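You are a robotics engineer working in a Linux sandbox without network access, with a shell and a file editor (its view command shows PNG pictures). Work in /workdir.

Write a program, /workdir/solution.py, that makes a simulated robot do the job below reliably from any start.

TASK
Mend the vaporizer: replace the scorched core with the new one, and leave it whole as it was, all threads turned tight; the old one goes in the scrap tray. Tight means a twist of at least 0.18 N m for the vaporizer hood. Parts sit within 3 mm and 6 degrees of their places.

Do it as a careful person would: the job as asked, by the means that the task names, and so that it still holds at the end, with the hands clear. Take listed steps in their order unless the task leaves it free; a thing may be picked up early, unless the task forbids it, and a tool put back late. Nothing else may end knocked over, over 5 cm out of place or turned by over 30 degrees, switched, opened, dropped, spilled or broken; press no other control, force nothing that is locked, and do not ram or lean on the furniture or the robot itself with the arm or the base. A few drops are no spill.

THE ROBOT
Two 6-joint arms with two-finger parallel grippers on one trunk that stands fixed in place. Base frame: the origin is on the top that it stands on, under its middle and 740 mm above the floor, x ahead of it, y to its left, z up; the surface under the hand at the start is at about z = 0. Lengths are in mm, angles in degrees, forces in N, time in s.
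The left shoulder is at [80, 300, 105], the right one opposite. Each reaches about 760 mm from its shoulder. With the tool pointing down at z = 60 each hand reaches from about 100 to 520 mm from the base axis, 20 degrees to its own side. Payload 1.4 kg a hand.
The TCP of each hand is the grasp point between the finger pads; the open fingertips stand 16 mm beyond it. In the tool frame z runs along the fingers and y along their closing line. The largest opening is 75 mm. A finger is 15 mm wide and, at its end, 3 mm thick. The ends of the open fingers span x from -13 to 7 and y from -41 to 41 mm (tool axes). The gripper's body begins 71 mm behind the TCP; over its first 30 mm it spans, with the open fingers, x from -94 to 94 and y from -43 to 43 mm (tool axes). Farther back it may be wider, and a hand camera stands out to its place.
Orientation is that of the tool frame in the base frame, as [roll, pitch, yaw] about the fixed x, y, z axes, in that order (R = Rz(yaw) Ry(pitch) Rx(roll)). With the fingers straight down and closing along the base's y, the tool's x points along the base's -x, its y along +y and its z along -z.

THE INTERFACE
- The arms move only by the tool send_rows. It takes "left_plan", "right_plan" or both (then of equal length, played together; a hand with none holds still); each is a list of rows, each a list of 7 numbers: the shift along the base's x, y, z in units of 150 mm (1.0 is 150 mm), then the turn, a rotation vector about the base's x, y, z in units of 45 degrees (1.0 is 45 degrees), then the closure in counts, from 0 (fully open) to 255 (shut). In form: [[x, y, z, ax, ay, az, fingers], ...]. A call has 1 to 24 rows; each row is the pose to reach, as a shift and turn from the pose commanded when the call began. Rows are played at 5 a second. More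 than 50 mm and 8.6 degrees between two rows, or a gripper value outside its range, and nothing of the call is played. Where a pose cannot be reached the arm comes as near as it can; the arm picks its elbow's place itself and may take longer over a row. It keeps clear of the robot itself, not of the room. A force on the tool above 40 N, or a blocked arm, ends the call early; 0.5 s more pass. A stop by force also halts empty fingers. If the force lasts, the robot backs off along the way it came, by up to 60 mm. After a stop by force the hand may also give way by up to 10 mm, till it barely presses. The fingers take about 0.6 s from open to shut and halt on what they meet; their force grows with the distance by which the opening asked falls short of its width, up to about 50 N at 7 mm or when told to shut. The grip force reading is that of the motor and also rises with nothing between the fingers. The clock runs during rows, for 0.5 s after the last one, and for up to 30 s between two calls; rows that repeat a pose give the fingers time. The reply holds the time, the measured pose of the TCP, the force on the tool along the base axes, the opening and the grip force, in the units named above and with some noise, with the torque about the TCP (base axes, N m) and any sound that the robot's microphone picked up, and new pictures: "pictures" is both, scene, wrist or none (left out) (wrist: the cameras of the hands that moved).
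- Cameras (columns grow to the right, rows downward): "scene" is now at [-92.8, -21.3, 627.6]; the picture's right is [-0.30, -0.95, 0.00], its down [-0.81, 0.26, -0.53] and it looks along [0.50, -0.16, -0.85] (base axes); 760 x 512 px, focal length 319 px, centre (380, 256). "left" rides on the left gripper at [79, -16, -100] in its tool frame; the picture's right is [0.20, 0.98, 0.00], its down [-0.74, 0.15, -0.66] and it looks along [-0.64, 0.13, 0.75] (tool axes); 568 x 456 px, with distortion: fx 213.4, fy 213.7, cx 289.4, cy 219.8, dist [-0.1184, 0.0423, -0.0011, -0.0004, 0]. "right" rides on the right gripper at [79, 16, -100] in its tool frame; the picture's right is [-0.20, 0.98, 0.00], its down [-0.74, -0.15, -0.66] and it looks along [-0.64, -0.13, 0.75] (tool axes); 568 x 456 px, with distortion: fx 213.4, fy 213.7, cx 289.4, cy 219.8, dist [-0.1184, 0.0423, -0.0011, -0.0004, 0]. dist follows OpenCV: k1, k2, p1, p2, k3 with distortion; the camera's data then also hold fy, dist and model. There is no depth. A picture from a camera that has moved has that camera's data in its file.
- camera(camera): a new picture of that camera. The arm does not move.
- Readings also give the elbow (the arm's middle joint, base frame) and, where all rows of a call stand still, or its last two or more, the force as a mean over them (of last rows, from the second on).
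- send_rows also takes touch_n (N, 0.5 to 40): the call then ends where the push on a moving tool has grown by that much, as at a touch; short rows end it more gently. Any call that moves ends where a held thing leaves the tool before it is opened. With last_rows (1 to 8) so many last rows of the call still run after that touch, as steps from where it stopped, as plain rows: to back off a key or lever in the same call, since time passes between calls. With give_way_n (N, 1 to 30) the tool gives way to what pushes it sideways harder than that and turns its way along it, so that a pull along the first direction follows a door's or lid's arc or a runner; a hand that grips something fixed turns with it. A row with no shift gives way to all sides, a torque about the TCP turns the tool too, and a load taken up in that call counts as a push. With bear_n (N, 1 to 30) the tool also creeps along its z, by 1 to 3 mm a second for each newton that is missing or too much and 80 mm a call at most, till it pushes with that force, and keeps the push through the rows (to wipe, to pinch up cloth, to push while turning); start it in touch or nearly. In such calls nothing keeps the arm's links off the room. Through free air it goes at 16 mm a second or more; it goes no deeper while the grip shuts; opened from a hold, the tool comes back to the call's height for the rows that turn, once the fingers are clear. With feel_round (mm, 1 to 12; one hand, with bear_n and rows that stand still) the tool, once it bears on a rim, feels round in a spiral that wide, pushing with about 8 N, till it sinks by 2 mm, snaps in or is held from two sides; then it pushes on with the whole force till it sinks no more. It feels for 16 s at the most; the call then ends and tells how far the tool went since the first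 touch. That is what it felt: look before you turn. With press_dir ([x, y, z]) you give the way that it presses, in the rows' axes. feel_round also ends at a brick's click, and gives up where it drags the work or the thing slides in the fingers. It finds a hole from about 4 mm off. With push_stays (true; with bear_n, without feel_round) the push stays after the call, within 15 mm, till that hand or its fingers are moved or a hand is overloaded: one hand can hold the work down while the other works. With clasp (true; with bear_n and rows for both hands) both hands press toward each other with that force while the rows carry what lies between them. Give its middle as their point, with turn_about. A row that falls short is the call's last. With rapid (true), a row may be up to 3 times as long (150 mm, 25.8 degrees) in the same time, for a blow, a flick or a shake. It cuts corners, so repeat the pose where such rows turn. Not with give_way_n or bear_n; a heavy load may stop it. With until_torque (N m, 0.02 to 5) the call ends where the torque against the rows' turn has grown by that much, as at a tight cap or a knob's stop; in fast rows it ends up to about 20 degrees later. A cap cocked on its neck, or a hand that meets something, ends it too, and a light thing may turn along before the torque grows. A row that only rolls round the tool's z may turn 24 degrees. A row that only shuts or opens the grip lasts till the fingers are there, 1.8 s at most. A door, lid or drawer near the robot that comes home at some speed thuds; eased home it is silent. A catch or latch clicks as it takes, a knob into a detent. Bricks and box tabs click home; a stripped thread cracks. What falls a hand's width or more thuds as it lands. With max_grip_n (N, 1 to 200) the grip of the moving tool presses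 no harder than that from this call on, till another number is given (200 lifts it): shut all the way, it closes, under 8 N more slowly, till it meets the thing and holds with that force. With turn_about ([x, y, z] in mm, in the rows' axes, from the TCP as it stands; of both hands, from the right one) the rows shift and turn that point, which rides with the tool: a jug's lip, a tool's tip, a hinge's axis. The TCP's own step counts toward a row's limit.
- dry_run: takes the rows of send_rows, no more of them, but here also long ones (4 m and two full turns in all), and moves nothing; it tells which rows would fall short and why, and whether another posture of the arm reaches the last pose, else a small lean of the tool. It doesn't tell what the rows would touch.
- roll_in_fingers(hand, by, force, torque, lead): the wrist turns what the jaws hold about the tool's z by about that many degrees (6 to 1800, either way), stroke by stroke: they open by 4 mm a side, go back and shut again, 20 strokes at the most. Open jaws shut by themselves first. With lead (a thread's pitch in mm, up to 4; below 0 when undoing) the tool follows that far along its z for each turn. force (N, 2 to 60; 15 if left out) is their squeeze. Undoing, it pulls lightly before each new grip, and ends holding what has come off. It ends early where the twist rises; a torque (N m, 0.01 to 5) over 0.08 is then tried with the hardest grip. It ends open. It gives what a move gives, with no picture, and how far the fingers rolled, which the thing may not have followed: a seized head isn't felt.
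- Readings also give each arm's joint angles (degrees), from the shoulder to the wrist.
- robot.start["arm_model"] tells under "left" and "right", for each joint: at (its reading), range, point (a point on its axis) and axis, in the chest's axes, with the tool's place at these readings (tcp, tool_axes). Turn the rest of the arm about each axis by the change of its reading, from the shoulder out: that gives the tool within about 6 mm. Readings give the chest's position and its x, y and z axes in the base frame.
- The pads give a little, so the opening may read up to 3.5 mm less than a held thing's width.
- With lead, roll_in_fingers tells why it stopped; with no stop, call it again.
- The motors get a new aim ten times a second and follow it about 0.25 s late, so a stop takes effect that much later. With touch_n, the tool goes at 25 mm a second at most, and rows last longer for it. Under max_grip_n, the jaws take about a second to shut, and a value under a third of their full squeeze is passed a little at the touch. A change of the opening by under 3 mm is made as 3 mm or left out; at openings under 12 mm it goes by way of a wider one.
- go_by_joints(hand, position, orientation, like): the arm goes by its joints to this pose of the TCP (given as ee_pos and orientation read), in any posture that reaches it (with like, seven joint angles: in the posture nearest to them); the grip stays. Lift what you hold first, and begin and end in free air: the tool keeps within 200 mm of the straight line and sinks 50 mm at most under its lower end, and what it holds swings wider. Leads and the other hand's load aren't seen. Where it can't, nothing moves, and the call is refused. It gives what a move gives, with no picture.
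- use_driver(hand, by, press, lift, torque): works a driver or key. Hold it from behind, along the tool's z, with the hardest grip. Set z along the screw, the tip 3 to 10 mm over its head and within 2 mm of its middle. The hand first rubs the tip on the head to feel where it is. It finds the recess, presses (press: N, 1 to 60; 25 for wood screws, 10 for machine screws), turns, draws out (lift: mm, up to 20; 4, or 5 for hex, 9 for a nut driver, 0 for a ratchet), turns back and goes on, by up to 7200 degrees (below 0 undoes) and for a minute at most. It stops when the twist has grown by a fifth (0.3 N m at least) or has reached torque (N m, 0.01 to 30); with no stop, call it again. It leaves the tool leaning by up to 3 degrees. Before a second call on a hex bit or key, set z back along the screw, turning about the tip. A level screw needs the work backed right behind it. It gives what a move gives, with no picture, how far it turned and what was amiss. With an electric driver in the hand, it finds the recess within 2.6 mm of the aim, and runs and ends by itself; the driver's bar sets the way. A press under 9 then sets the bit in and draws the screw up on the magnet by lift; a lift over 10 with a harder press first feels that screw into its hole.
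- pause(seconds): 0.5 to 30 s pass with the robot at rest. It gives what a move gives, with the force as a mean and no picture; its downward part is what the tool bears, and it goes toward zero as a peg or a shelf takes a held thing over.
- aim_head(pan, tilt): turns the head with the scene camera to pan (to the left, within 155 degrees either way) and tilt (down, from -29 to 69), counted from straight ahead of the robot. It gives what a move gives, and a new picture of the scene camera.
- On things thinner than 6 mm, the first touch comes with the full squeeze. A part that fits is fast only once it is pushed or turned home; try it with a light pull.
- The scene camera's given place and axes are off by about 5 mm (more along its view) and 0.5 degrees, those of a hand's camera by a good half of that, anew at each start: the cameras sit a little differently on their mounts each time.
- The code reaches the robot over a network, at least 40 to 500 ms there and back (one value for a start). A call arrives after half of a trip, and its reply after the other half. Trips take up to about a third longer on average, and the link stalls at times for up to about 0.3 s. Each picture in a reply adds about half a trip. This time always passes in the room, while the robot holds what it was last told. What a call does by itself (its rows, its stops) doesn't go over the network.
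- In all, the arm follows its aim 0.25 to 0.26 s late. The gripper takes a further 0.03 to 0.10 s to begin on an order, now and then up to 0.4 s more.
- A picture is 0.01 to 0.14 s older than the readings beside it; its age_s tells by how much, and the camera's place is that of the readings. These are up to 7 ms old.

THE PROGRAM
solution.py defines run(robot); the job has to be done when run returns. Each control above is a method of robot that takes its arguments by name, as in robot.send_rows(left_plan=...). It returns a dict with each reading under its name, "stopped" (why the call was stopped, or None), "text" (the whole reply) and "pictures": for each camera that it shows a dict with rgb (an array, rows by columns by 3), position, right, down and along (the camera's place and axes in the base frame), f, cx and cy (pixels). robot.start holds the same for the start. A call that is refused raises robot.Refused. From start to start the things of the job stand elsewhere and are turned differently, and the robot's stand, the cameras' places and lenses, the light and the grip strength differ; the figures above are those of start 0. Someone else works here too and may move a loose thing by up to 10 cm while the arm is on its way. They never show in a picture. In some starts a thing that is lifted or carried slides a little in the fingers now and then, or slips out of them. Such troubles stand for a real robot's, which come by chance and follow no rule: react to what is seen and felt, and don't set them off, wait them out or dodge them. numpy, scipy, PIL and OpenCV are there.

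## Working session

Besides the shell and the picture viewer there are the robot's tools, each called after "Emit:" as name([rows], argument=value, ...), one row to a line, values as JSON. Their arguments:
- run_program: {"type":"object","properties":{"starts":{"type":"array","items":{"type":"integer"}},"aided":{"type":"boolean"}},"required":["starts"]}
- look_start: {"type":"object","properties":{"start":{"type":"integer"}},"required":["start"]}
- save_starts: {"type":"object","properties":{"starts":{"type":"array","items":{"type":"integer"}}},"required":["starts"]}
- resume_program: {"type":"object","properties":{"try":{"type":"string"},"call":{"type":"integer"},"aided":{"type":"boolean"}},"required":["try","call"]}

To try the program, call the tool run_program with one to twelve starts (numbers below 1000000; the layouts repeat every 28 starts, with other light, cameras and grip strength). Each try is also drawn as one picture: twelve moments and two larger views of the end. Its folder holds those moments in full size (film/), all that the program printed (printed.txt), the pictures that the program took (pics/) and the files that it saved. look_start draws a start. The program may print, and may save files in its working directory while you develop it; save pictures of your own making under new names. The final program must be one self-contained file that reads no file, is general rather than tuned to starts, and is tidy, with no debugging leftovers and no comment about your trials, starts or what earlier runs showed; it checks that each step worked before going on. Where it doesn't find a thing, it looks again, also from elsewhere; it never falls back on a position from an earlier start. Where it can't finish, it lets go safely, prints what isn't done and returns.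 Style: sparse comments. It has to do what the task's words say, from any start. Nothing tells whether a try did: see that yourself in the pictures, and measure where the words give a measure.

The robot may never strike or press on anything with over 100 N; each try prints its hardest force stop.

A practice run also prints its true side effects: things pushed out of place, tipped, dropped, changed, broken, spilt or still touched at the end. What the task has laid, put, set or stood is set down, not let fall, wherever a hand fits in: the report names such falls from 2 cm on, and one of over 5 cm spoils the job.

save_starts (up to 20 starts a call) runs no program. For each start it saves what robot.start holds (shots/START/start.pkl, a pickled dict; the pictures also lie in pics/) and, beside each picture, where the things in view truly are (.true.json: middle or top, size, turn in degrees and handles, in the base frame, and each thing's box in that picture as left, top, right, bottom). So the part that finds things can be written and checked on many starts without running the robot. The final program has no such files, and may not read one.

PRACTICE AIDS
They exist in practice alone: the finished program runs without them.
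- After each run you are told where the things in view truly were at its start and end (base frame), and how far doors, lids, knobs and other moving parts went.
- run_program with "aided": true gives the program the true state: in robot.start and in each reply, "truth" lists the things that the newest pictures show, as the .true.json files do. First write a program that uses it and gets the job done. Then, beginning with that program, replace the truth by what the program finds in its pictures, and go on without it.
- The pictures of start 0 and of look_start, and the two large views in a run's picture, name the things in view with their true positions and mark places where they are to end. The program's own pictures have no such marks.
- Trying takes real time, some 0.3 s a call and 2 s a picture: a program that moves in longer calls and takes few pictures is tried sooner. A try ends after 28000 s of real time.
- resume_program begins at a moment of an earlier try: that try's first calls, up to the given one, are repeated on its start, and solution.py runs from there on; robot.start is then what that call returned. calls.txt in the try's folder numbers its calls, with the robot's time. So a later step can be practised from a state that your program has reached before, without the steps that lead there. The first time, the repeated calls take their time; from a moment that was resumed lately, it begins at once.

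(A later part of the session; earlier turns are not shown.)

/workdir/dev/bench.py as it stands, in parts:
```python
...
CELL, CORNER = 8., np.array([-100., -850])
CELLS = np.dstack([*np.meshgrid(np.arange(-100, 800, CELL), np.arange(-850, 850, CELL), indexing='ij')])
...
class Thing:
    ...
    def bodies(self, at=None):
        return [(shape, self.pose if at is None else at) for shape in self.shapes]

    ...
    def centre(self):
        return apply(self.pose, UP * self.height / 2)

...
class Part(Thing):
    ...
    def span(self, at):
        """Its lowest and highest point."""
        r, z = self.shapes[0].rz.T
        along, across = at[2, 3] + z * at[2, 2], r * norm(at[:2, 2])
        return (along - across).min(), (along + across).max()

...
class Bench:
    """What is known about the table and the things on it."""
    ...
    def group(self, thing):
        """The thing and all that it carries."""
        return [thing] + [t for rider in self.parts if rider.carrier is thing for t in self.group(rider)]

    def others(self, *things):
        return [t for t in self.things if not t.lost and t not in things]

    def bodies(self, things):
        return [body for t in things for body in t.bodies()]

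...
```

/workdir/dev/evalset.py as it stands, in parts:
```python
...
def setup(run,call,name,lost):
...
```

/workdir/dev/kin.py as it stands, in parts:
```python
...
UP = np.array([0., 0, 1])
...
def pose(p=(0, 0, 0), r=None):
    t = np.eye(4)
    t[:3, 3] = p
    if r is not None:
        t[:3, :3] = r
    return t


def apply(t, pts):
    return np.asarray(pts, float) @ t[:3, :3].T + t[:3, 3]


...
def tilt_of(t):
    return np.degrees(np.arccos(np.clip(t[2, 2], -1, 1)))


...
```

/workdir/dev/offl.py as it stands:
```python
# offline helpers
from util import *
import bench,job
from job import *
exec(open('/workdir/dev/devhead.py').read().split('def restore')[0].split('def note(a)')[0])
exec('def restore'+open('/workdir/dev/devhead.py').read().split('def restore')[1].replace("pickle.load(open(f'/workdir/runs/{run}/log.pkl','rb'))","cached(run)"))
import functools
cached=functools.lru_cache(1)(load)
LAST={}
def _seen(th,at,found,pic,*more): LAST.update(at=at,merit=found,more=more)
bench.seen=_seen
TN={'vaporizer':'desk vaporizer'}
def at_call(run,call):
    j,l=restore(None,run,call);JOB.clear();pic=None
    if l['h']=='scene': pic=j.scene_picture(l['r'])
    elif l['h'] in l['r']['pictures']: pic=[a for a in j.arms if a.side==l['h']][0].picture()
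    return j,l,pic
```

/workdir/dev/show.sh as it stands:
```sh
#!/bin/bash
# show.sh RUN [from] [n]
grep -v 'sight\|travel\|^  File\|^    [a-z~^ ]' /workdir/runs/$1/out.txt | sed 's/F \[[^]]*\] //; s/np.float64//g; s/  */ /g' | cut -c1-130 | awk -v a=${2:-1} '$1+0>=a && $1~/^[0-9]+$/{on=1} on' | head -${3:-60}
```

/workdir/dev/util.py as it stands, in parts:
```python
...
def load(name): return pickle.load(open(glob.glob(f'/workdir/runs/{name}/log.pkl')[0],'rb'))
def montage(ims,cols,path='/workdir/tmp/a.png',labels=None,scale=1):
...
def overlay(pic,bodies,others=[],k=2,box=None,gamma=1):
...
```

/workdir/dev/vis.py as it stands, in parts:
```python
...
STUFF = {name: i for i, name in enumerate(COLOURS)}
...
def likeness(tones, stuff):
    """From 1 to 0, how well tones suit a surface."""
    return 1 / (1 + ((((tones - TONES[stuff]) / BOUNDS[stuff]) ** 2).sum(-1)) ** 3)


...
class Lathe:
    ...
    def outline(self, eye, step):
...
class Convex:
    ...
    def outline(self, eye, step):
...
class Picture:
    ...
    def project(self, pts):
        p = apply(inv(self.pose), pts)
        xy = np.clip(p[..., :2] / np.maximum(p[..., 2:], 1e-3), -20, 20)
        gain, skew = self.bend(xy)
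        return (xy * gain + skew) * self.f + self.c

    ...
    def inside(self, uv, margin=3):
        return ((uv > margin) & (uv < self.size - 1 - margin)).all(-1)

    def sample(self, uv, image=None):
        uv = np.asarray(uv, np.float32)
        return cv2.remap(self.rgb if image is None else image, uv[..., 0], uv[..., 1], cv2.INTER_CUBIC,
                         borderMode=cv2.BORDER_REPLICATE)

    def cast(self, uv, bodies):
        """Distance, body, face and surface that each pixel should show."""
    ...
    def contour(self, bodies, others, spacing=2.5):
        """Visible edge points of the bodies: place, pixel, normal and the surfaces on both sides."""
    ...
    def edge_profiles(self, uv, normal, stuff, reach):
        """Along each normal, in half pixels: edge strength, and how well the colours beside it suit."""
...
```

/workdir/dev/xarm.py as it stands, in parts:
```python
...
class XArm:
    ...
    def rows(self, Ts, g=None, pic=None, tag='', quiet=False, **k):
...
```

```bash
cd /workdir/dev; cat crop.py util.py; ./show.sh 029_start126 88 22 | grep -v resid; ../py crop.py 130 2 029_start126:91,92,93,101
```

```text
# crop.py half k RUN:call,call ...
from util import *
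half,k=int(sys.argv[1]),float(sys.argv[2]);ims=[];lab=[]
for a in sys.argv[3:]:
    run,calls=a.split(':');s,L=load(run)
    for i in map(int,calls.split(',')):
        r=L[i-1]['r']
        for h,d in r['pictures'].items():
            p=Picture(d);ims.append(overlay(p,[],k=k,box=(apply(readT(r,h),[0,0,25]),half) if half and h!='scene' else None));lab.append(f'{run}:{i}')
montage(ims,max(1,1500//max(i.shape[1] for i in ims)),labels=lab)
import os;os.environ["OMP_NUM_THREADS"]="1";os.environ["OPENBLAS_NUM_THREADS"]="1"
import sys,pickle,glob,json,cv2,numpy as np
sys.path.insert(0,'/workdir/dev')
from kin import *
np.set_printoptions(precision=2,suppress=True,linewidth=200)
def load(name): return pickle.load(open(glob.glob(f'/workdir/runs/{name}/log.pkl')[0],'rb'))
def montage(ims,cols,path='/workdir/tmp/a.png',labels=None,scale=1):
    h=max(i.shape[0] for i in ims);w=max(i.shape[1] for i in ims);rows=-(-len(ims)//cols)
    o=np.zeros((rows*h,cols*w,3),np.uint8)
    for k,i in enumerate(ims):
        i=np.ascontiguousarray(i).copy()
        if i.ndim==2:i=np.dstack([i]*3)
        if labels: cv2.putText(i,str(labels[k]),(3,14),0,.5,(255,255,0),1,cv2.LINE_AA)
        o[k//cols*h:k//cols*h+i.shape[0],k%cols*w:k%cols*w+i.shape[1]]=i
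    if scale!=1:o=cv2.resize(o,None,fx=scale,fy=scale,interpolation=cv2.INTER_AREA if scale<1 else cv2.INTER_CUBIC)
    cv2.imwrite(path,o[...,::-1])
def thing(r,n):
    for t in r['truth']:
        if t['name']==n: return t
def readT(r,h): return pose(r[h+'_ee_pos'], Rot.from_euler('xyz', r[h+'_orientation'], degrees=True).as_matrix())
def overlay(pic,bodies,others=[],k=2,box=None,gamma=1):
    im=cv2.resize((255*(pic.rgb.clip(0,255)/255)**gamma).astype(np.uint8),None,fx=k,fy=k,interpolation=cv2.INTER_CUBIC)
    if bodies:
      pts,uv,n,st=pic.contour(bodies,others)
      for u in (uv+.5)*k-.5: cv2.circle(im,(int(u[0]*16),int(u[1]*16)),10,(255,0,255),-1,cv2.LINE_AA,4)
    if box is not None:
        c,h=box; c=pic.project(np.array(c,float)) if len(c)==3 else c
        im=cv2.getRectSubPix(im,(int(2*h*k),int(2*h*k)),(float(c[0]*k),float(c[1]*k)))
    return im[::-1,::-1] if pic.dist.any() else im
from shapes import *
HS={h:HandShape(h) for h in('left','right')}
def mount_of(r,h):
    p=Picture(r['pictures'][h]);p.pose=inv(readT(r,h))@p.pose;p.ground='room'
    m,f,_=p.fit(HS[h].bodies(pose(),r[h+'_width']),[],p.pose[:3,3],[2.5,2.5,2.5,.4,.4,.4])
    return inv(m)@p.pose
cv2.setNumThreads(0)
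88 core>tray [ 326.4 -436.2 44.4] lag [2.6 1.4 5.2 0.7] Mz -0.02 w 23.0 27.6
89 core>tray [ 326.3 -436.2 44.2] lag [ 2.5 1.2 10. 0.7] Mz 0.03 w 23.0 26.6
90 core>tray [ 326.3 -435.7 44.7] lag [0.3 1.1 0.5 0.4] Mz 0.01 w 23.0 27.4
91 core>tray [ 326.8 -436.1 44.7] lag [0.8 0.7 0.5 0.3] Mz 0.0 w 43.9 0.0
92 core>tray [ 326.7 -436.2 70.4] lag [-1. 2.1 -7.2 0.2] Mz -0.01 w 43.9 0.2
 fit scorched core 0.38 any 1 [ 326. -441.8 25.6] tilt 0.0 moved [-3.2 -4.1 2.3]
 fit scorched core 0.38 any 1 [ 326. -441.8 25.6] tilt 0.0 moved [-3.2 -4.1 2.3]
93 scene
 fit scorched core 0.25 any 1 [ 316.1 -424.2 23.2] tilt 96.5 moved [-13. 13.5 -0. ]
94 core>tray [ 259.7 -402.1 254.6] lag [ 1.9 0.6 -5.7 1. ] Mz 0.01 w 43.9 0.1
 fit scorched core 0.61 any 1 [ 321.5 -441.8 24.3] tilt 180.0 moved [-7.6 -4.1 1.1]
95 scene
 fit scorched core 0.72 any 1 [ 319.3 -427.3 24.3] tilt 0.0 moved [-9.8 10.4 1. ]
96 core>tray [ 317.3 -425. 134.4] lag [0.7 0.6 2.4 0.2] Mz 0.02 w 43.9 0.0
 fit scorched core 0.76 any 1 [ 326.2 -441.8 24.7] tilt 0.0 moved [ 6.9 -14.6 0.4]
97 core>tray [ 324.2 -440.8 75.2] lag [2. 0.1 2.9 0.4] Mz -0.01 w 43.9 0.0
 fit scorched core 0.42 any 1 [ 326.1 -441.8 24.8] tilt 0.0 moved [-0.1 0. 0.1]
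 fit scorched core 0.4 any 1 [ 326. -441.8 24.8] tilt 0.0 moved [-0.2 0. 0.1]
98 scene
```

View /workdir/tmp/a.png

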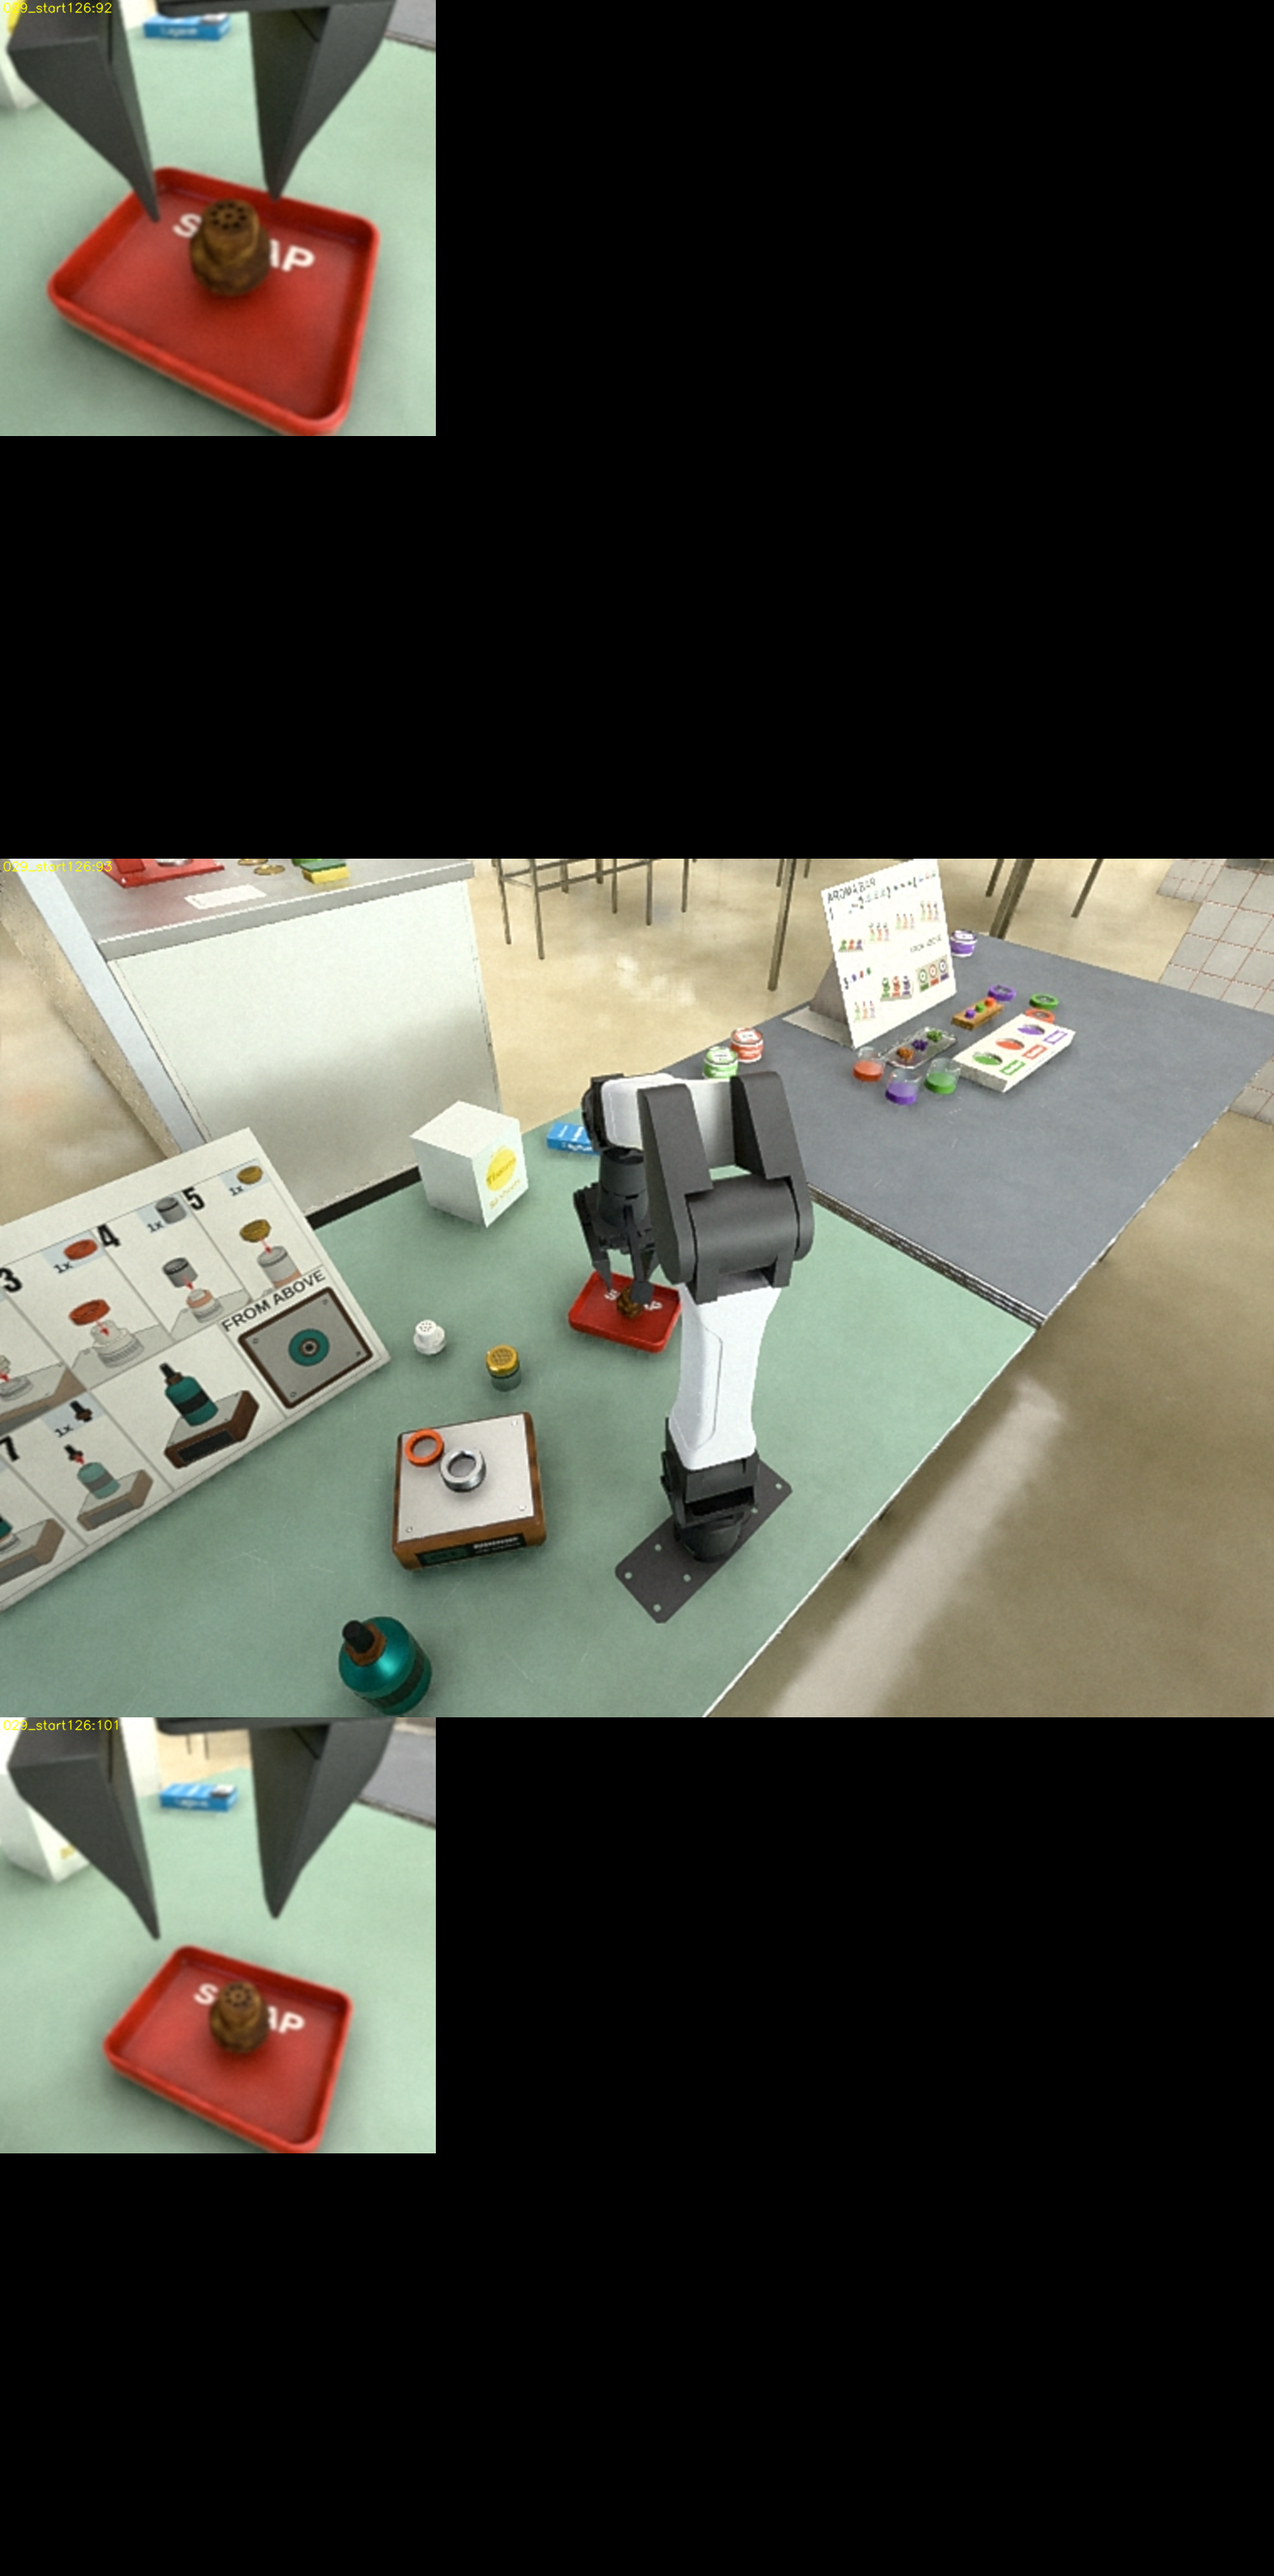

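```bash
cd /workdir/dev; cat > evalfeat.py <<'E'
# caches pictures/context for each eval case -> tmp/cases.pkl
from evalset import *
R=pickle.load(open('../tmp/ev1.pkl','rb'))+pickle.load(open('../tmp/ev2.pkl','rb'));out=[]
for run,call,name,lost,K in R:
    with contextlib.redirect_stdout(None): j,th,pic,t,l=setup(run,call,name,lost)
    b=j.bench;b.room=np.int16(b.room);pic.rgb=np.uint8(pic.rgb);pic.__dict__.pop('tones',None)
    out.append(dict(run=run,call=call,name=name,lost=lost,K=K,truth=t,scene=l['h']=='scene',tag=l['tag'],blob=zlib.compress(pickle.dumps((b,th,pic)),1)))
pickle.dump(out,open('../tmp/cases.pkl','wb'))
E
time ../py evalfeat.py; ls -la ../tmp/cases.pkl
cat > ev.py <<'E'
from offl import *
def cases(path='cases'): return pickle.load(open(f'/workdir/tmp/{path}.pkl','rb'))
def unpack(c):
    b,th,pic=pickle.loads(zlib.decompress(c['blob']));pic.rgb=np.float32(pic.rgb)
    for t,n in zip(b.things,Bench().things):
        for k,v in n.__dict__.items():
            if k not in('pose','carrier','doubt','lost'): setattr(t,k,v)
    return b,th,pic
H={t.name:t.height for t in Bench().things}
def label(c,at):
    if not c['truth']: return 0
    d=norm((apply(at,UP*H[c['name']]/2)-c['truth'][0])*[1,1,1.5]);dt=abs(tilt_of(at)-c['truth'][1])
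    if c['name']=='seal ring': dt=min(dt,abs(180-tilt_of(at)-c['truth'][1]))
    return 2 if d<(26 if c['scene'] else 15) and dt<25 else 1 if d<42 else 0
E
cat > ../tmp/e2.py <<'E'
from ev import *
import collections
C=cases();S=collections.defaultdict(list)
for c in C:
    L=[label(c,k[1]) for k in c['K']]
    best=lambda ls:max([k[0] for k,l in zip(c['K'],L) if l in ls],default=0)
    S[c['name'],c['scene']].append((c['truth'] is not None,best([2]),best([1]),best([0])))
for k,v in sorted(S.items()):
    v=np.array(v);t=v[v[:,1]>0];print(k,len(v),int(v[:,0].sum()),len(t),'true',np.percentile(t[:,1],[10,30,50,90]) if len(t) else '','false',np.percentile(v[:,3],[50,80,95,100]),'wrongpose',(t[:,2]>t[:,1]).sum(),'falsewins',(t[:,3]>t[:,1:3].max(1)).sum())
E
../py ../tmp/e2.py
```

```text
-rw-r--r-- 1 agent agent 306002799 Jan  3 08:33 ../tmp/cases.pkl
('herb chamber', False) 69 68 61 true [0.67 1.2  1.75 2.41] false [0.59 0.84 0.95 1.28] wrongpose 2 falsewins 4
('herb chamber', True) 14 14 9 true [0.84 0.95 1.31 1.57] false [0.98 1.21 1.32 1.35] wrongpose 1 falsewins 2
('mouthpiece', False) 37 36 14 true [0.34 0.6  0.8  2.1 ] false [0.11 0.17 0.23 0.43] wrongpose 0 falsewins 0
('mouthpiece', True) 13 13 9 true [0.96 1.18 1.34 1.84] false [0.36 0.43 0.54 0.65] wrongpose 0 falsewins 0
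('new core', False) 71 68 54 true [0.74 1.   1.27 1.83] false [0.21 0.28 0.35 0.53] wrongpose 1 falsewins 0
('new core', True) 13 13 12 true [0.66 0.74 0.9  1.75] false [0.27 0.46 0.69 0.92] wrongpose 0 falsewins 1
('scorched core', False) 39 39 30 true [0.63 1.04 1.33 2.43] false [0.   0.17 0.5  0.64] wrongpose 0 falsewins 0
('scorched core', True) 10 10 9 true [0.51 0.94 1.36 1.91] false [0.37 0.44 0.51 0.51] wrongpose 4 falsewins 0
('screen cap', False) 51 49 15 true [0.4  0.5  1.08 2.58] false [0.34 0.56 0.79 1.02] wrongpose 5 falsewins 0
('screen cap', True) 13 12 4 true [0.68 0.69 0.7  0.89] false [1.19 1.51 1.56 1.57] wrongpose 2 falsewins 0
('seal ring', False) 54 54 53 true [0.93 1.68 1.89 2.14] false [0.   0.01 0.19 0.35] wrongpose 0 falsewins 0
('seal ring', True) 5 5 5 true [0.39 0.48 0.6  1.28] false [0.   0.02 0.02 0.02] wrongpose 0 falsewins 0
('vaporizer hood', False) 85 85 68 true [1.1  1.56 1.95 2.69] false [0.   0.2  0.46 0.56] wrongpose 0 falsewins 0
('vaporizer hood', True) 16 16 12 true [1.24 1.54 1.71 2.23] false [0.   0.21 0.35 0.44] wrongpose 0 falsewins 0
real	0m16.416s
user	0m14.783s
sys	0m1.249s
```

```bash
cd /workdir/dev; cat > ../tmp/e3.py <<'E'
from ev import *
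C=cases();ims=[];lab=[]
for i,c in enumerate(C):
    L=[label(c,k[1]) for k in c['K']]
    if c['truth'] and 2 not in L:
        b,th,pic=unpack(c);p=c['truth'][0];uv=pic.project(p)
        if not pic.inside(uv,8): continue
        if pic.cast(uv[None],pic.hand)[1][0]>=0: continue
        ims.append(overlay(pic,[],k=1.5,box=(p,36)));lab.append(f'{i}');print(i,c['run'],c['call'],c['name'],p.round(),c['truth'][1],max(L+[0]),end=' | ')
montage(ims,12,labels=lab)
E
../py ../tmp/e3.py | sed 's/_start//g; s/  */ /g; s/\. / /g'
```

```text
16 026100 229 screen cap [240 111 36.] 0 1 | 18 026100 232 screen cap [240 111 36.] 0 1 | 20 026100 233 screen cap [239 110 36.] 0 1 | 22 026100 234 screen cap [240 111 36.] 0 1 | 24 026100 235 screen cap [240 111 36.] 0 1 | 57 026101 345 screen cap [ 377 -237 36.] 0 1 | 59 026101 348 screen cap [ 377 -237 36.] 0 1 | 61 026101 349 screen cap [ 384 -241 36.] 0 1 | 63 026101 350 screen cap [ 377 -237 36.] 0 1 | 65 026101 351 screen cap [ 377 -237 36.] 0 1 | 74 026102 163 scorched core [423 319 20.] 59 1 | 75 026102 166 scorched core [423 319 20.] 59 1 | 76 026102 168 scorched core [423 319 20.] 59 1 | 83 026102 190 screen cap [290 413 36.] 0 1 | 85 026102 193 screen cap [290 413 36.] 0 1 | 87 026102 195 screen cap [290 413 36.] 0 1 | 89 026102 196 screen cap [290 413 36.] 0 1 | 113 026103 240 screen cap [ 368 -220 40.] 23 1 | 115 026103 243 screen cap [ 368 -220 40.] 23 1 | 117 026103 244 screen cap [ 366 -216 40.] 23 1 | 119 026103 245 screen cap [ 368 -220 40.] 23 1 | 121 026103 246 screen cap [ 368 -220 40.] 23 1 | 144 026104 244 scorched core [447 -47 20.] 59 1 | 145 026104 246 scorched core [445 -49 20.] 59 1 | 146 026104 247 scorched core [447 -47 20.] 59 1 | 147 026104 249 scorched core [447 -47 20.] 59 1 | 154 026104 271 screen cap [ 329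 -178 94.] 0 1 | 156 026104 273 screen cap [ 327 -180 94.] 0 1 | 158 026104 274 screen cap [ 329 -178 94.] 0 1 | 160 026104 275 screen cap [ 327 -180 94.] 0 1 | 162 026104 276 screen cap [ 329 -178 94.] 0 1 | 164 026104 277 screen cap [ 329 -178 94.] 0 1 | 189 026105 174 screen cap [231 324 94.] 0 1 | 191 026105 176 screen cap [237 322 94.] 0 1 | 195 026105 179 screen cap [231 324 94.] 0 1 | 197 026105 180 screen cap [231 324 94.] 0 1 | 213 027113 120 herb chamber [ 260 -313 17.] 0 0 | 243 027116 108 new core [312 -33 20.] 0 1 | 265 026106 173 screen cap [ 250 -340 36.] 0 1 | 267 026106 175 screen cap [ 271 -344 36.] 0 1 | 271 026106 178 screen cap [ 250 -340 36.] 0 1 | 273 026106 179 screen cap [ 250 -340 36.] 0 1 | 304 026107 217 herb chamber [181 -51 76.] 92 1 | 308 026107 219 herb chamber [164 -50 76.] 92 0 | 315 026107 230 mouthpiece [ 103 -169 11.] 100 0 | 328 026108 157 scorched core [272 -81 88.] 0 1 | 335 026108 181 screen cap [200 10 36.] 0 1 | 336 026108 183 herb chamber [210 13 17.] 0 1 | 337 026108 183 screen cap [210 12 36.] 0 1 | 339 026108 184 screen cap [200 10 36.] 0 1 | 341 026108 186 screen cap [200 10 36.] 0 1 | 343 026108 187 screen cap [200 10 36.] 0 1 | 375 026109 226 herb chamber [ 331 -204 17.] 0 0 | 402 026110 241 screen cap [ 309 1554 -721.] 90 0 | 415 026110 258 vaporizer hood [427 348 27.] 90 1 | 429 026111 274 herb chamber [294 288 77.] 90 1 | 431 026111 275 herb chamber [297 292 77.] 90 0 | 440 026111 286 mouthpiece [270 806 11.] 100 0 | 443 026111 288 vaporizer hood [405 617 27.] 90 0 | 461 027118 165 herb chamber [ 236 -176 114.] 0 0 | 462 027118 198 seal ring [ 235 -176 92.] 0 0 | 
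```

View /workdir/tmp/a.png

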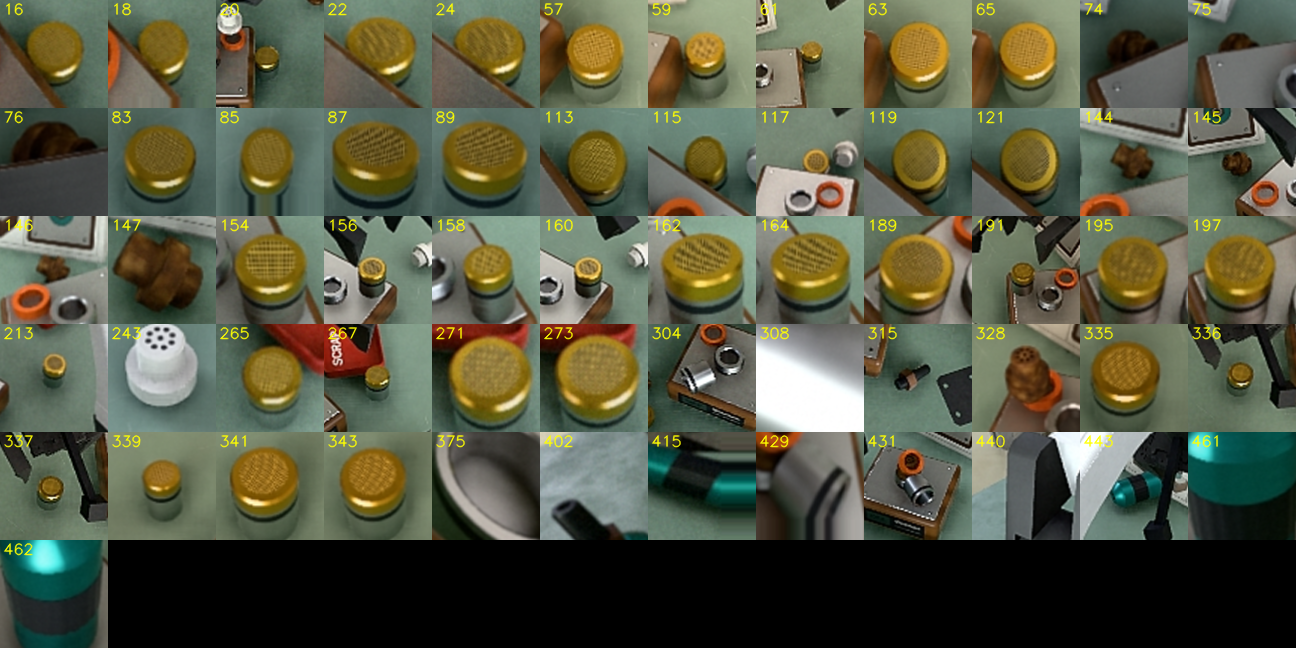

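```bash
cd /workdir/dev; cat > ../tmp/e4.py <<'E'
from ev import *
C=cases();rows=[];part=int(sys.argv[1])
for i,c in enumerate(C):
    if i%2!=part or not c['K']: continue
    b,th,pic=unpack(c);group=b.group(th);others=pic.hand+b.bodies(b.others(*group))
    known=b.bare.copy()
    for t in b.others(*group):
        if t.pose[2,3]<10: known|=norm(CELLS-t.centre[:2],axis=2)<t.radius+10
    k9=ndimage.uniform_filter(known*1.,11)
    for m,at,n,(found,own,rim,inv_) in c['K'][:12]:
        members=group[:n];bodies=[(s,at@inv(th.pose)@t) for s,t in b.bodies(members)]
        pts,uv,normal,stuff=pic.contour(bodies,others)
        if len(pts)<12: continue
        step,suits,floor=pic.edge_profiles(uv,normal,stuff,4)
        peak=np.zeros_like(step,bool);peak[:,1:-1]=(step[:,1:-1]>=step[:,:-2])&(step[:,1:-1]>step[:,2:])
        raw=peak*step**2/(step**2+floor**2)*np.sqrt(step/(cv2.dilate(step,np.ones((1,13)))+1e-6))
        g=np.exp(-.5*((np.arange(step.shape[1])-step.shape[1]//2)/2/.8)**2)
        plain=np.where(stuff[:,0]!=stuff[:,1],1,.2)
        e1=(raw*g).max(1)@plain/plain.sum();e2=(raw*suits*g).max(1)@plain/plain.sum()
        inner=stuff[:,0]==stuff[:,1];e3=((raw*g).max(1)[inner].sum()+1)/(inner.sum()+4)
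        eye=pic.pose[:3,3]
        corners=np.vstack([pic.project(apply(t,s.outline(apply(inv(t),eye),10)[0])) for s,t in bodies])
        low,high=corners.min(0).clip(-pic.size),np.minimum(corners.max(0),2*pic.size);margin=3+(high-low)/8
        U=np.dstack(np.meshgrid(*np.linspace(low-margin,high+margin,40).T));tones,U=pic.sample(U,pic.tones).reshape(-1,3),U.reshape(-1,2)
        whole,(_,which,_,st)=pic.cast(U,bodies)[1]>=0,pic.cast(U,bodies+others);bg=pic.cast(U,others)[3]
        o=pic.inside(U)&(st<STUFF['hand'])&whole&(which<len(bodies))
        if not o.any(): continue
        new=(1-likeness(tones,bg))[o].mean();both=((1-likeness(tones,bg))*likeness(tones,st))[o].mean()
        cen=apply(at,UP*th.height/2);ij=((cen[:2]-CORNER)/CELL)[:,None]
        rows.append(dict(i=i,name=th.name,scene=c['scene'],y=label(c,at),m=m,found=found,own=own,rim=rim,inv=inv_,n=len(pts),e1=e1,e2=e2,e3=e3,new=new,both=both,bare=ndimage.map_coordinates(k9,ij,order=1)[0],drop=n<len(group),away=norm((cen-th.centre)[:2]),lost=c['lost'],tilt=tilt_of(at),low=th.span(at)[0]))
pickle.dump(rows,open(f'../tmp/feat{part}.pkl','wb'))
E
time (../py ../tmp/e4.py 0 & ../py ../tmp/e4.py 1; wait)
cat > ../tmp/e5.py <<'E'
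from ev import *
from scipy.optimize import minimize
R=sum([pickle.load(open(f'../tmp/feat{p}.pkl','rb')) for p in(0,1)],[])
R=[r for r in R if r['y']!=1]
# best true per case only
bt={}
for r in R:
    if r['y']==2 and r['m']>bt.get(r['i'],{'m':-1})['m']: bt[r['i']]=r
R=[r for r in R if r['y']==0]+list(bt.values())
names=sorted({r['name'] for r in R});y=np.array([r['y']==2 for r in R])*1.
def fit(keys,per=True):
    X=np.array([[np.log(r[k]+.05) if k!='drop' else r[k] for k in keys]+([r['name']==n for n in names] if per else [1]) for r in R],float)
    def f(w):
        z=X@w;p=1/(1+np.exp(-z));return np.logaddexp(0,z).sum()-y@z+.02*w[:len(keys)]@w[:len(keys)],X.T@(p-y)+.04*np.r_[w[:len(keys)],0*w[len(keys):]]
    o=minimize(f,np.zeros(X.shape[1]),jac=True);z=X@o.x
    print(keys,round(o.fun),'miss',((z<0)&(y>0)).sum(),'false',((z>0)&(y==0)).sum(),o.x.round(1));return z
print(len(R),y.sum(),names)
B=['found','own','rim','inv']
fit(['m']);fit(B)
for k in('n','e1','e2','e3','new','both','bare','drop'): fit(B+[k])
for k in('n','e1','e2','e3','new','both','drop'): fit(B+['bare',k])
fit(B+['bare','n','e1','e2','e3','new','both','drop']);fit(B+['bare','n','e1','e2','e3','new','both','drop'],False)
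E
../py ../tmp/e5.py | sed 's/  */ /g'
```

```text
2250 355.0 ['herb chamber', 'mouthpiece', 'new core', 'scorched core', 'screen cap', 'seal ring', 'vaporizer hood']
['m'] 237 miss 53 false 24 [ 5. -1.4 2.7 1.8 2. -1.2 4.2 2. ]
['found', 'own', 'rim', 'inv'] 249 miss 57 false 23 [9.1 2.6 7.1 4.6 3.9 6.9 3.9 6.1 3.5 9.5 8.3]
['found', 'own', 'rim', 'inv', 'n'] 178 miss 47 false 14 [ 11.4 2.9 4.7 1.5 3.9 -13.8 -8.2 -13.3 -11.7 -13.7 -7.7 -11.1]
['found', 'own', 'rim', 'inv', 'e1'] 193 miss 43 false 19 [-0.2 3.3 8. 4.6 12.1 6.6 8.5 6.5 8.2 5.5 11.2 9.6]
['found', 'own', 'rim', 'inv', 'e2'] 232 miss 52 false 18 [ 3.1 1.7 6.9 5. 6.4 6.7 9.6 6.1 8. 5.8 11.2 10.2]
['found', 'own', 'rim', 'inv', 'e3'] 220 miss 49 false 26 [ 7.2 3.1 6.7 3.4 3.7 6. 9.3 6.1 8.1 5.3 11.2 10.7]
['found', 'own', 'rim', 'inv', 'new'] 234 miss 52 false 25 [8.8 1.8 8.3 4.5 2.1 4.4 7.2 4.8 6.3 3.6 9.4 8.3]
['found', 'own', 'rim', 'inv', 'both'] 237 miss 54 false 24 [8.7 0.4 8.1 4.5 1.8 4.4 7.2 4.7 6.4 3.7 9.4 8.3]
['found', 'own', 'rim', 'inv', 'bare'] 245 miss 59 false 28 [9.2 2.7 6.4 4.4 1.9 3.9 6.7 3.9 5.8 3.2 9.3 8.3]
['found', 'own', 'rim', 'inv', 'drop'] 224 miss 49 false 19 [ 8.6 3.2 7.5 4.7 -2.6 5.4 7. 4. 6.2 3.6 9.7 10.2]
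['found', 'own', 'rim', 'inv', 'bare', 'n'] 176 miss 46 false 14 [ 11.5 2.9 4.5 1.5 1.5 3.8 -13.4 -7.9 -12.9 -11.5 -13.4 -7.4 -10.7]
['found', 'own', 'rim', 'inv', 'bare', 'e1'] 186 miss 41 false 19 [-0.1 3.4 7.2 4.3 2.5 12.4 6.7 8.3 6.6 7.9 5.2 10.9 9.6]
['found', 'own', 'rim', 'inv', 'bare', 'e2'] 224 miss 51 false 20 [ 2.6 1.6 6.1 4.7 2.5 7.1 7. 9.7 6.3 7.8 5.7 11. 10.4]
['found', 'own', 'rim', 'inv', 'bare', 'e3'] 218 miss 49 false 27 [ 7.3 3.1 6.3 3.3 1.5 3.5 5.9 9.1 6. 7.9 5.1 11. 10.6]
['found', 'own', 'rim', 'inv', 'bare', 'new'] 227 miss 52 false 29 [8.8 1.9 7.4 4.3 2.3 2.2 4.4 7. 4.8 5.9 3.3 9. 8.2]
['found', 'own', 'rim', 'inv', 'bare', 'both'] 231 miss 52 false 29 [8.8 0.3 7.2 4.3 2.2 1.9 4.4 6.9 4.7 6. 3.3 9. 8.2]
['found', 'own', 'rim', 'inv', 'bare', 'drop'] 219 miss 51 false 19 [ 8.7 3.3 6.9 4.4 2. -2.7 5.4 6.9 4. 6. 3.4 9.5 10.2]
['found', 'own', 'rim', 'inv', 'bare', 'n', 'e1', 'e2', 'e3', 'new', 'both', 'drop'] 117 miss 26 false 4 [ 3.7 3.4 6.6 0.7 1.9 4.4 11.7 -1. 2.5 3.7 -1.4 0.1 -11.6 -6.5 -10.9 -10.5 -12.8 -6.9 -10.5]
['found', 'own', 'rim', 'inv', 'bare', 'n', 'e1', 'e2', 'e3', 'new', 'both', 'drop'] 151 miss 26 false 16 [ 1.6 1.4 6. 0.7 1.7 3.6 11.6 0.6 1.7 2.9 -1. 0.1 -8.5]
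real	0m41.602s
user	1m19.753s
sys	0m1.238s
```

```bash
cd /workdir/dev; sed -i '/^B=/,$d' ../tmp/e5.py; cat >> ../tmp/e5.py <<'E'
B=['e1','own','rim','n','new']
fit(B)
for k in('found','e2','e3','bare','inv','drop'): fit(B+[k])
z=fit(B+['found','e3']);fit(B+['found','e3'],False)
for n in names:
  for sc in(0,1):
    s=np.array([r['name']==n and r['scene']==sc for r in R]);print(n,sc,'true',np.percentile(z[s&(y>0)],[0,5,20,50,90]).round(1),'false',np.sort(z[s&(y==0)])[-4:].round(1))
for r,zz in sorted(zip(R,z),key=lambda x:x[1]):
    if r['y']==2 and zz<-1.5: print(round(zz,1),r['i'],r['name'],r['scene'],*[f"{k}={r[k]:.2f}" for k in B+['found','e3','inv','tilt']])
E
../py ../tmp/e5.py | sed 's/  */ /g'
```

```text
2250 355.0 ['herb chamber', 'mouthpiece', 'new core', 'scorched core', 'screen cap', 'seal ring', 'vaporizer hood']
['e1', 'own', 'rim', 'n', 'new'] 136 miss 27 false 11 [ 14.1 2.1 7.3 4.6 2.2 -14.2 -9.2 -12.9 -12.7 -14.5 -10.3 -13.6]
['e1', 'own', 'rim', 'n', 'new', 'found'] 134 miss 28 false 8 [ 11.6 1.8 7.3 4.8 2.3 3. -15.3 -9.7 -14.1 -13.8 -15.6 -11.3 -14.6]
['e1', 'own', 'rim', 'n', 'new', 'e2'] 136 miss 27 false 11 [ 14.5 2.2 7.3 4.6 2.1 -0.4 -14.2 -9.3 -12.8 -12.7 -14.6 -10.2 -13.6]
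['e1', 'own', 'rim', 'n', 'new', 'e3'] 123 miss 22 false 4 [ 13.2 2.4 7. 4.4 2.1 3.2 -10.9 -6. -10.2 -9.8 -11.9 -6.9 -10. ]
['e1', 'own', 'rim', 'n', 'new', 'bare'] 133 miss 26 false 11 [ 14.5 2.1 6.9 4.6 2.2 2.1 -13.7 -9.1 -12.6 -12.6 -14.4 -10.2 -13.4]
['e1', 'own', 'rim', 'n', 'new', 'inv'] 132 miss 27 false 8 [ 14.4 2.4 7.2 4.1 2. 1.3 -11.4 -7. -10.4 -10.1 -12.2 -7.1 -10.5]
['e1', 'own', 'rim', 'n', 'new', 'drop'] 136 miss 27 false 10 [ 14.2 2.1 7.3 4.6 2.2 0.2 -14.4 -9.3 -13. -12.8 -14.6 -10.4 -13.9]
['e1', 'own', 'rim', 'n', 'new', 'found', 'e3'] 121 miss 24 false 5 [ 10.8 2.2 7. 4.7 2.3 2.9 3.2 -12.1 -6.6 -11.6 -11. -13.1 -7.7 -11.1]
['e1', 'own', 'rim', 'n', 'new', 'found', 'e3'] 155 miss 27 false 15 [11.5 0.7 6.3 3.9 2. 1.6 2.5 -9.4]
herb chamber 0 true [-8.4 -4.1 2.5 6.5 10.4] false [-0.7 -0.1 0.2 0.2]
herb chamber 1 true [-4.7 -3. -0.3 1.1 4.7] false [-1.9 -1.4 -1.1 -0.6]
mouthpiece 0 true [-5.4 -3.1 0. 6.1 9.9] false [-2.6 -2.3 -1.8 -1.6]
mouthpiece 1 true [4. 4. 4.7 5.6 6.9] false [-2.1 -1.9 -1.9 -1.8]
new core 0 true [-0.1 1. 4.4 6.3 9.5] false [-2.1 -2. -1.9 -1.7]
new core 1 true [0.6 0.9 1.6 3.2 6.6] false [-1.4 -0.1 0.2 0.9]
scorched core 0 true [-0.2 0.3 2.8 5.2 9.4] false [-0.8 -0.4 -0.4 -0.3]
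scorched core 1 true [-1.2 -0.6 0.5 3.1 4.5] false [-3.6 -3.2 -2.8 -2. ]
screen cap 0 true [-4.5 -3.8 -0.2 1.3 8. ] false [-1.3 -1. -0.9 -0.8]
screen cap 1 true [-3.5 -2.9 -1.2 0.5 1. ] false [-0.5 -0.5 -0.4 -0.1]
seal ring 0 true [ 5.4 8.6 9.2 10.5 12. ] false [-2.1 -2.1 -1.9 -1.7]
seal ring 1 true [-1.9 -0.8 2.4 4.3 4.5] false [-6.5 -6.5 -4.2 -4.2]
vaporizer hood 0 true [-2.8 1.9 6.1 8. 9.6] false [-2.4 -2.2 -2.1 -1.9]
vaporizer hood 1 true [0.7 0.7 4.2 5.3 8.1] false [-0.7 -0.6 -0.2 0.5]
-8.4 302 herb chamber False e1=0.43 own=0.80 rim=0.56 n=135.00 new=0.45 found=0.41 e3=0.25 inv=1.00 tilt=105.91
-8.2 433 herb chamber False e1=0.40 own=0.71 rim=0.66 n=129.00 new=0.56 found=0.50 e3=0.21 inv=1.00 tilt=99.66
-6.8 367 herb chamber False e1=0.35 own=0.72 rim=0.69 n=159.00 new=0.80 found=0.36 e3=0.35 inv=1.00 tilt=0.00
-5.4 277 mouthpiece False e1=0.54 own=0.56 rim=0.71 n=26.00 new=0.56 found=0.60 e3=0.34 inv=0.41 tilt=95.42
-4.7 405 herb chamber True e1=0.50 own=0.82 rim=0.66 n=84.00 new=0.52 found=0.66 e3=0.48 inv=1.00 tilt=100.92
-4.5 434 screen cap False e1=0.86 own=0.97 rim=0.59 n=22.00 new=1.00 found=0.95 e3=0.51 inv=0.11 tilt=180.00
-4.1 435 herb chamber False e1=0.40 own=0.71 rim=0.68 n=190.00 new=0.56 found=0.56 e3=0.41 inv=0.97 tilt=103.85
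-3.5 372 screen cap True e1=0.80 own=0.65 rim=0.67 n=40.00 new=1.00 found=0.84 e3=0.39 inv=0.94 tilt=0.00
-3.5 426 screen cap False e1=0.93 own=0.99 rim=0.57 n=24.00 new=1.00 found=0.95 e3=0.50 inv=0.12 tilt=180.00
-2.8 165 vaporizer hood False e1=0.54 own=0.97 rim=0.63 n=144.00 new=0.99 found=0.52 e3=0.15 inv=0.18 tilt=90.88
-1.9 217 seal ring True e1=0.68 own=0.32 rim=0.85 n=33.00 new=0.91 found=0.65 e3=0.34 inv=0.64 tilt=0.92
-1.8 275 mouthpiece False e1=0.46 own=0.50 rim=0.93 n=51.00 new=0.78 found=0.54 e3=0.33 inv=1.00 tilt=96.41
```

```bash
cd /workdir/dev; cat > ../tmp/e6.py <<'E'
from ev import *
C=cases();ims=[];lab=[]
for i in map(int,sys.argv[1].split(',')):
    c=C[i];b,th,pic=unpack(c);K=[k for k in c['K'] if label(c,k[1])==2];p=c['truth'][0]
    if K: p=apply(K[0][1],UP*th.height/2)
    h=max(36,th.height*.75)*pic.f[0]/norm(p-pic.pose[:3,3])*1.1
    for bo in ([],th.bodies(K[0][1]) if K else []): ims.append(overlay(pic,bo,pic.hand,k=100/h,box=(p,h),gamma=.7));lab.append(f'{i} {c["truth"][1]}')
montage(ims,6,labels=lab)
E
../py ../tmp/e6.py 302,306,310,433,435,367,369,373,375,275,277,405; ../py - <<'E'
from ev import *
for i,c in enumerate(cases()):
    if c['tag'].startswith('data') and c['truth'] and c['name'] in('herb chamber','screen cap') and c['run'][-3:] in('107','109','110','111'): print(i,c['name'][-4:],c['truth'][1],end=' | ')
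E
```

```text
300 mber 92 | 301  cap 180 | 302 mber 92 | 303  cap 180 | 304 mber 92 | 305  cap 180 | 306 mber 92 | 307  cap 180 | 308 mber 92 | 309  cap 180 | 367 mber 0 | 368  cap 0 | 369 mber 0 | 370  cap 0 | 371 mber 0 | 372  cap 0 | 373 mber 0 | 374  cap 0 | 375 mber 0 | 376  cap 0 | 401 mber 92 | 402  cap 90 | 403 mber 92 | 405 mber 92 | 407 mber 92 | 425 mber 90 | 426  cap 180 | 427 mber 90 | 428  cap 180 | 429 mber 90 | 430  cap 180 | 431 mber 90 | 432  cap 180 | 433 mber 90 | 434  cap 180 | 435 mber 90 | 436  cap 180 | 
```

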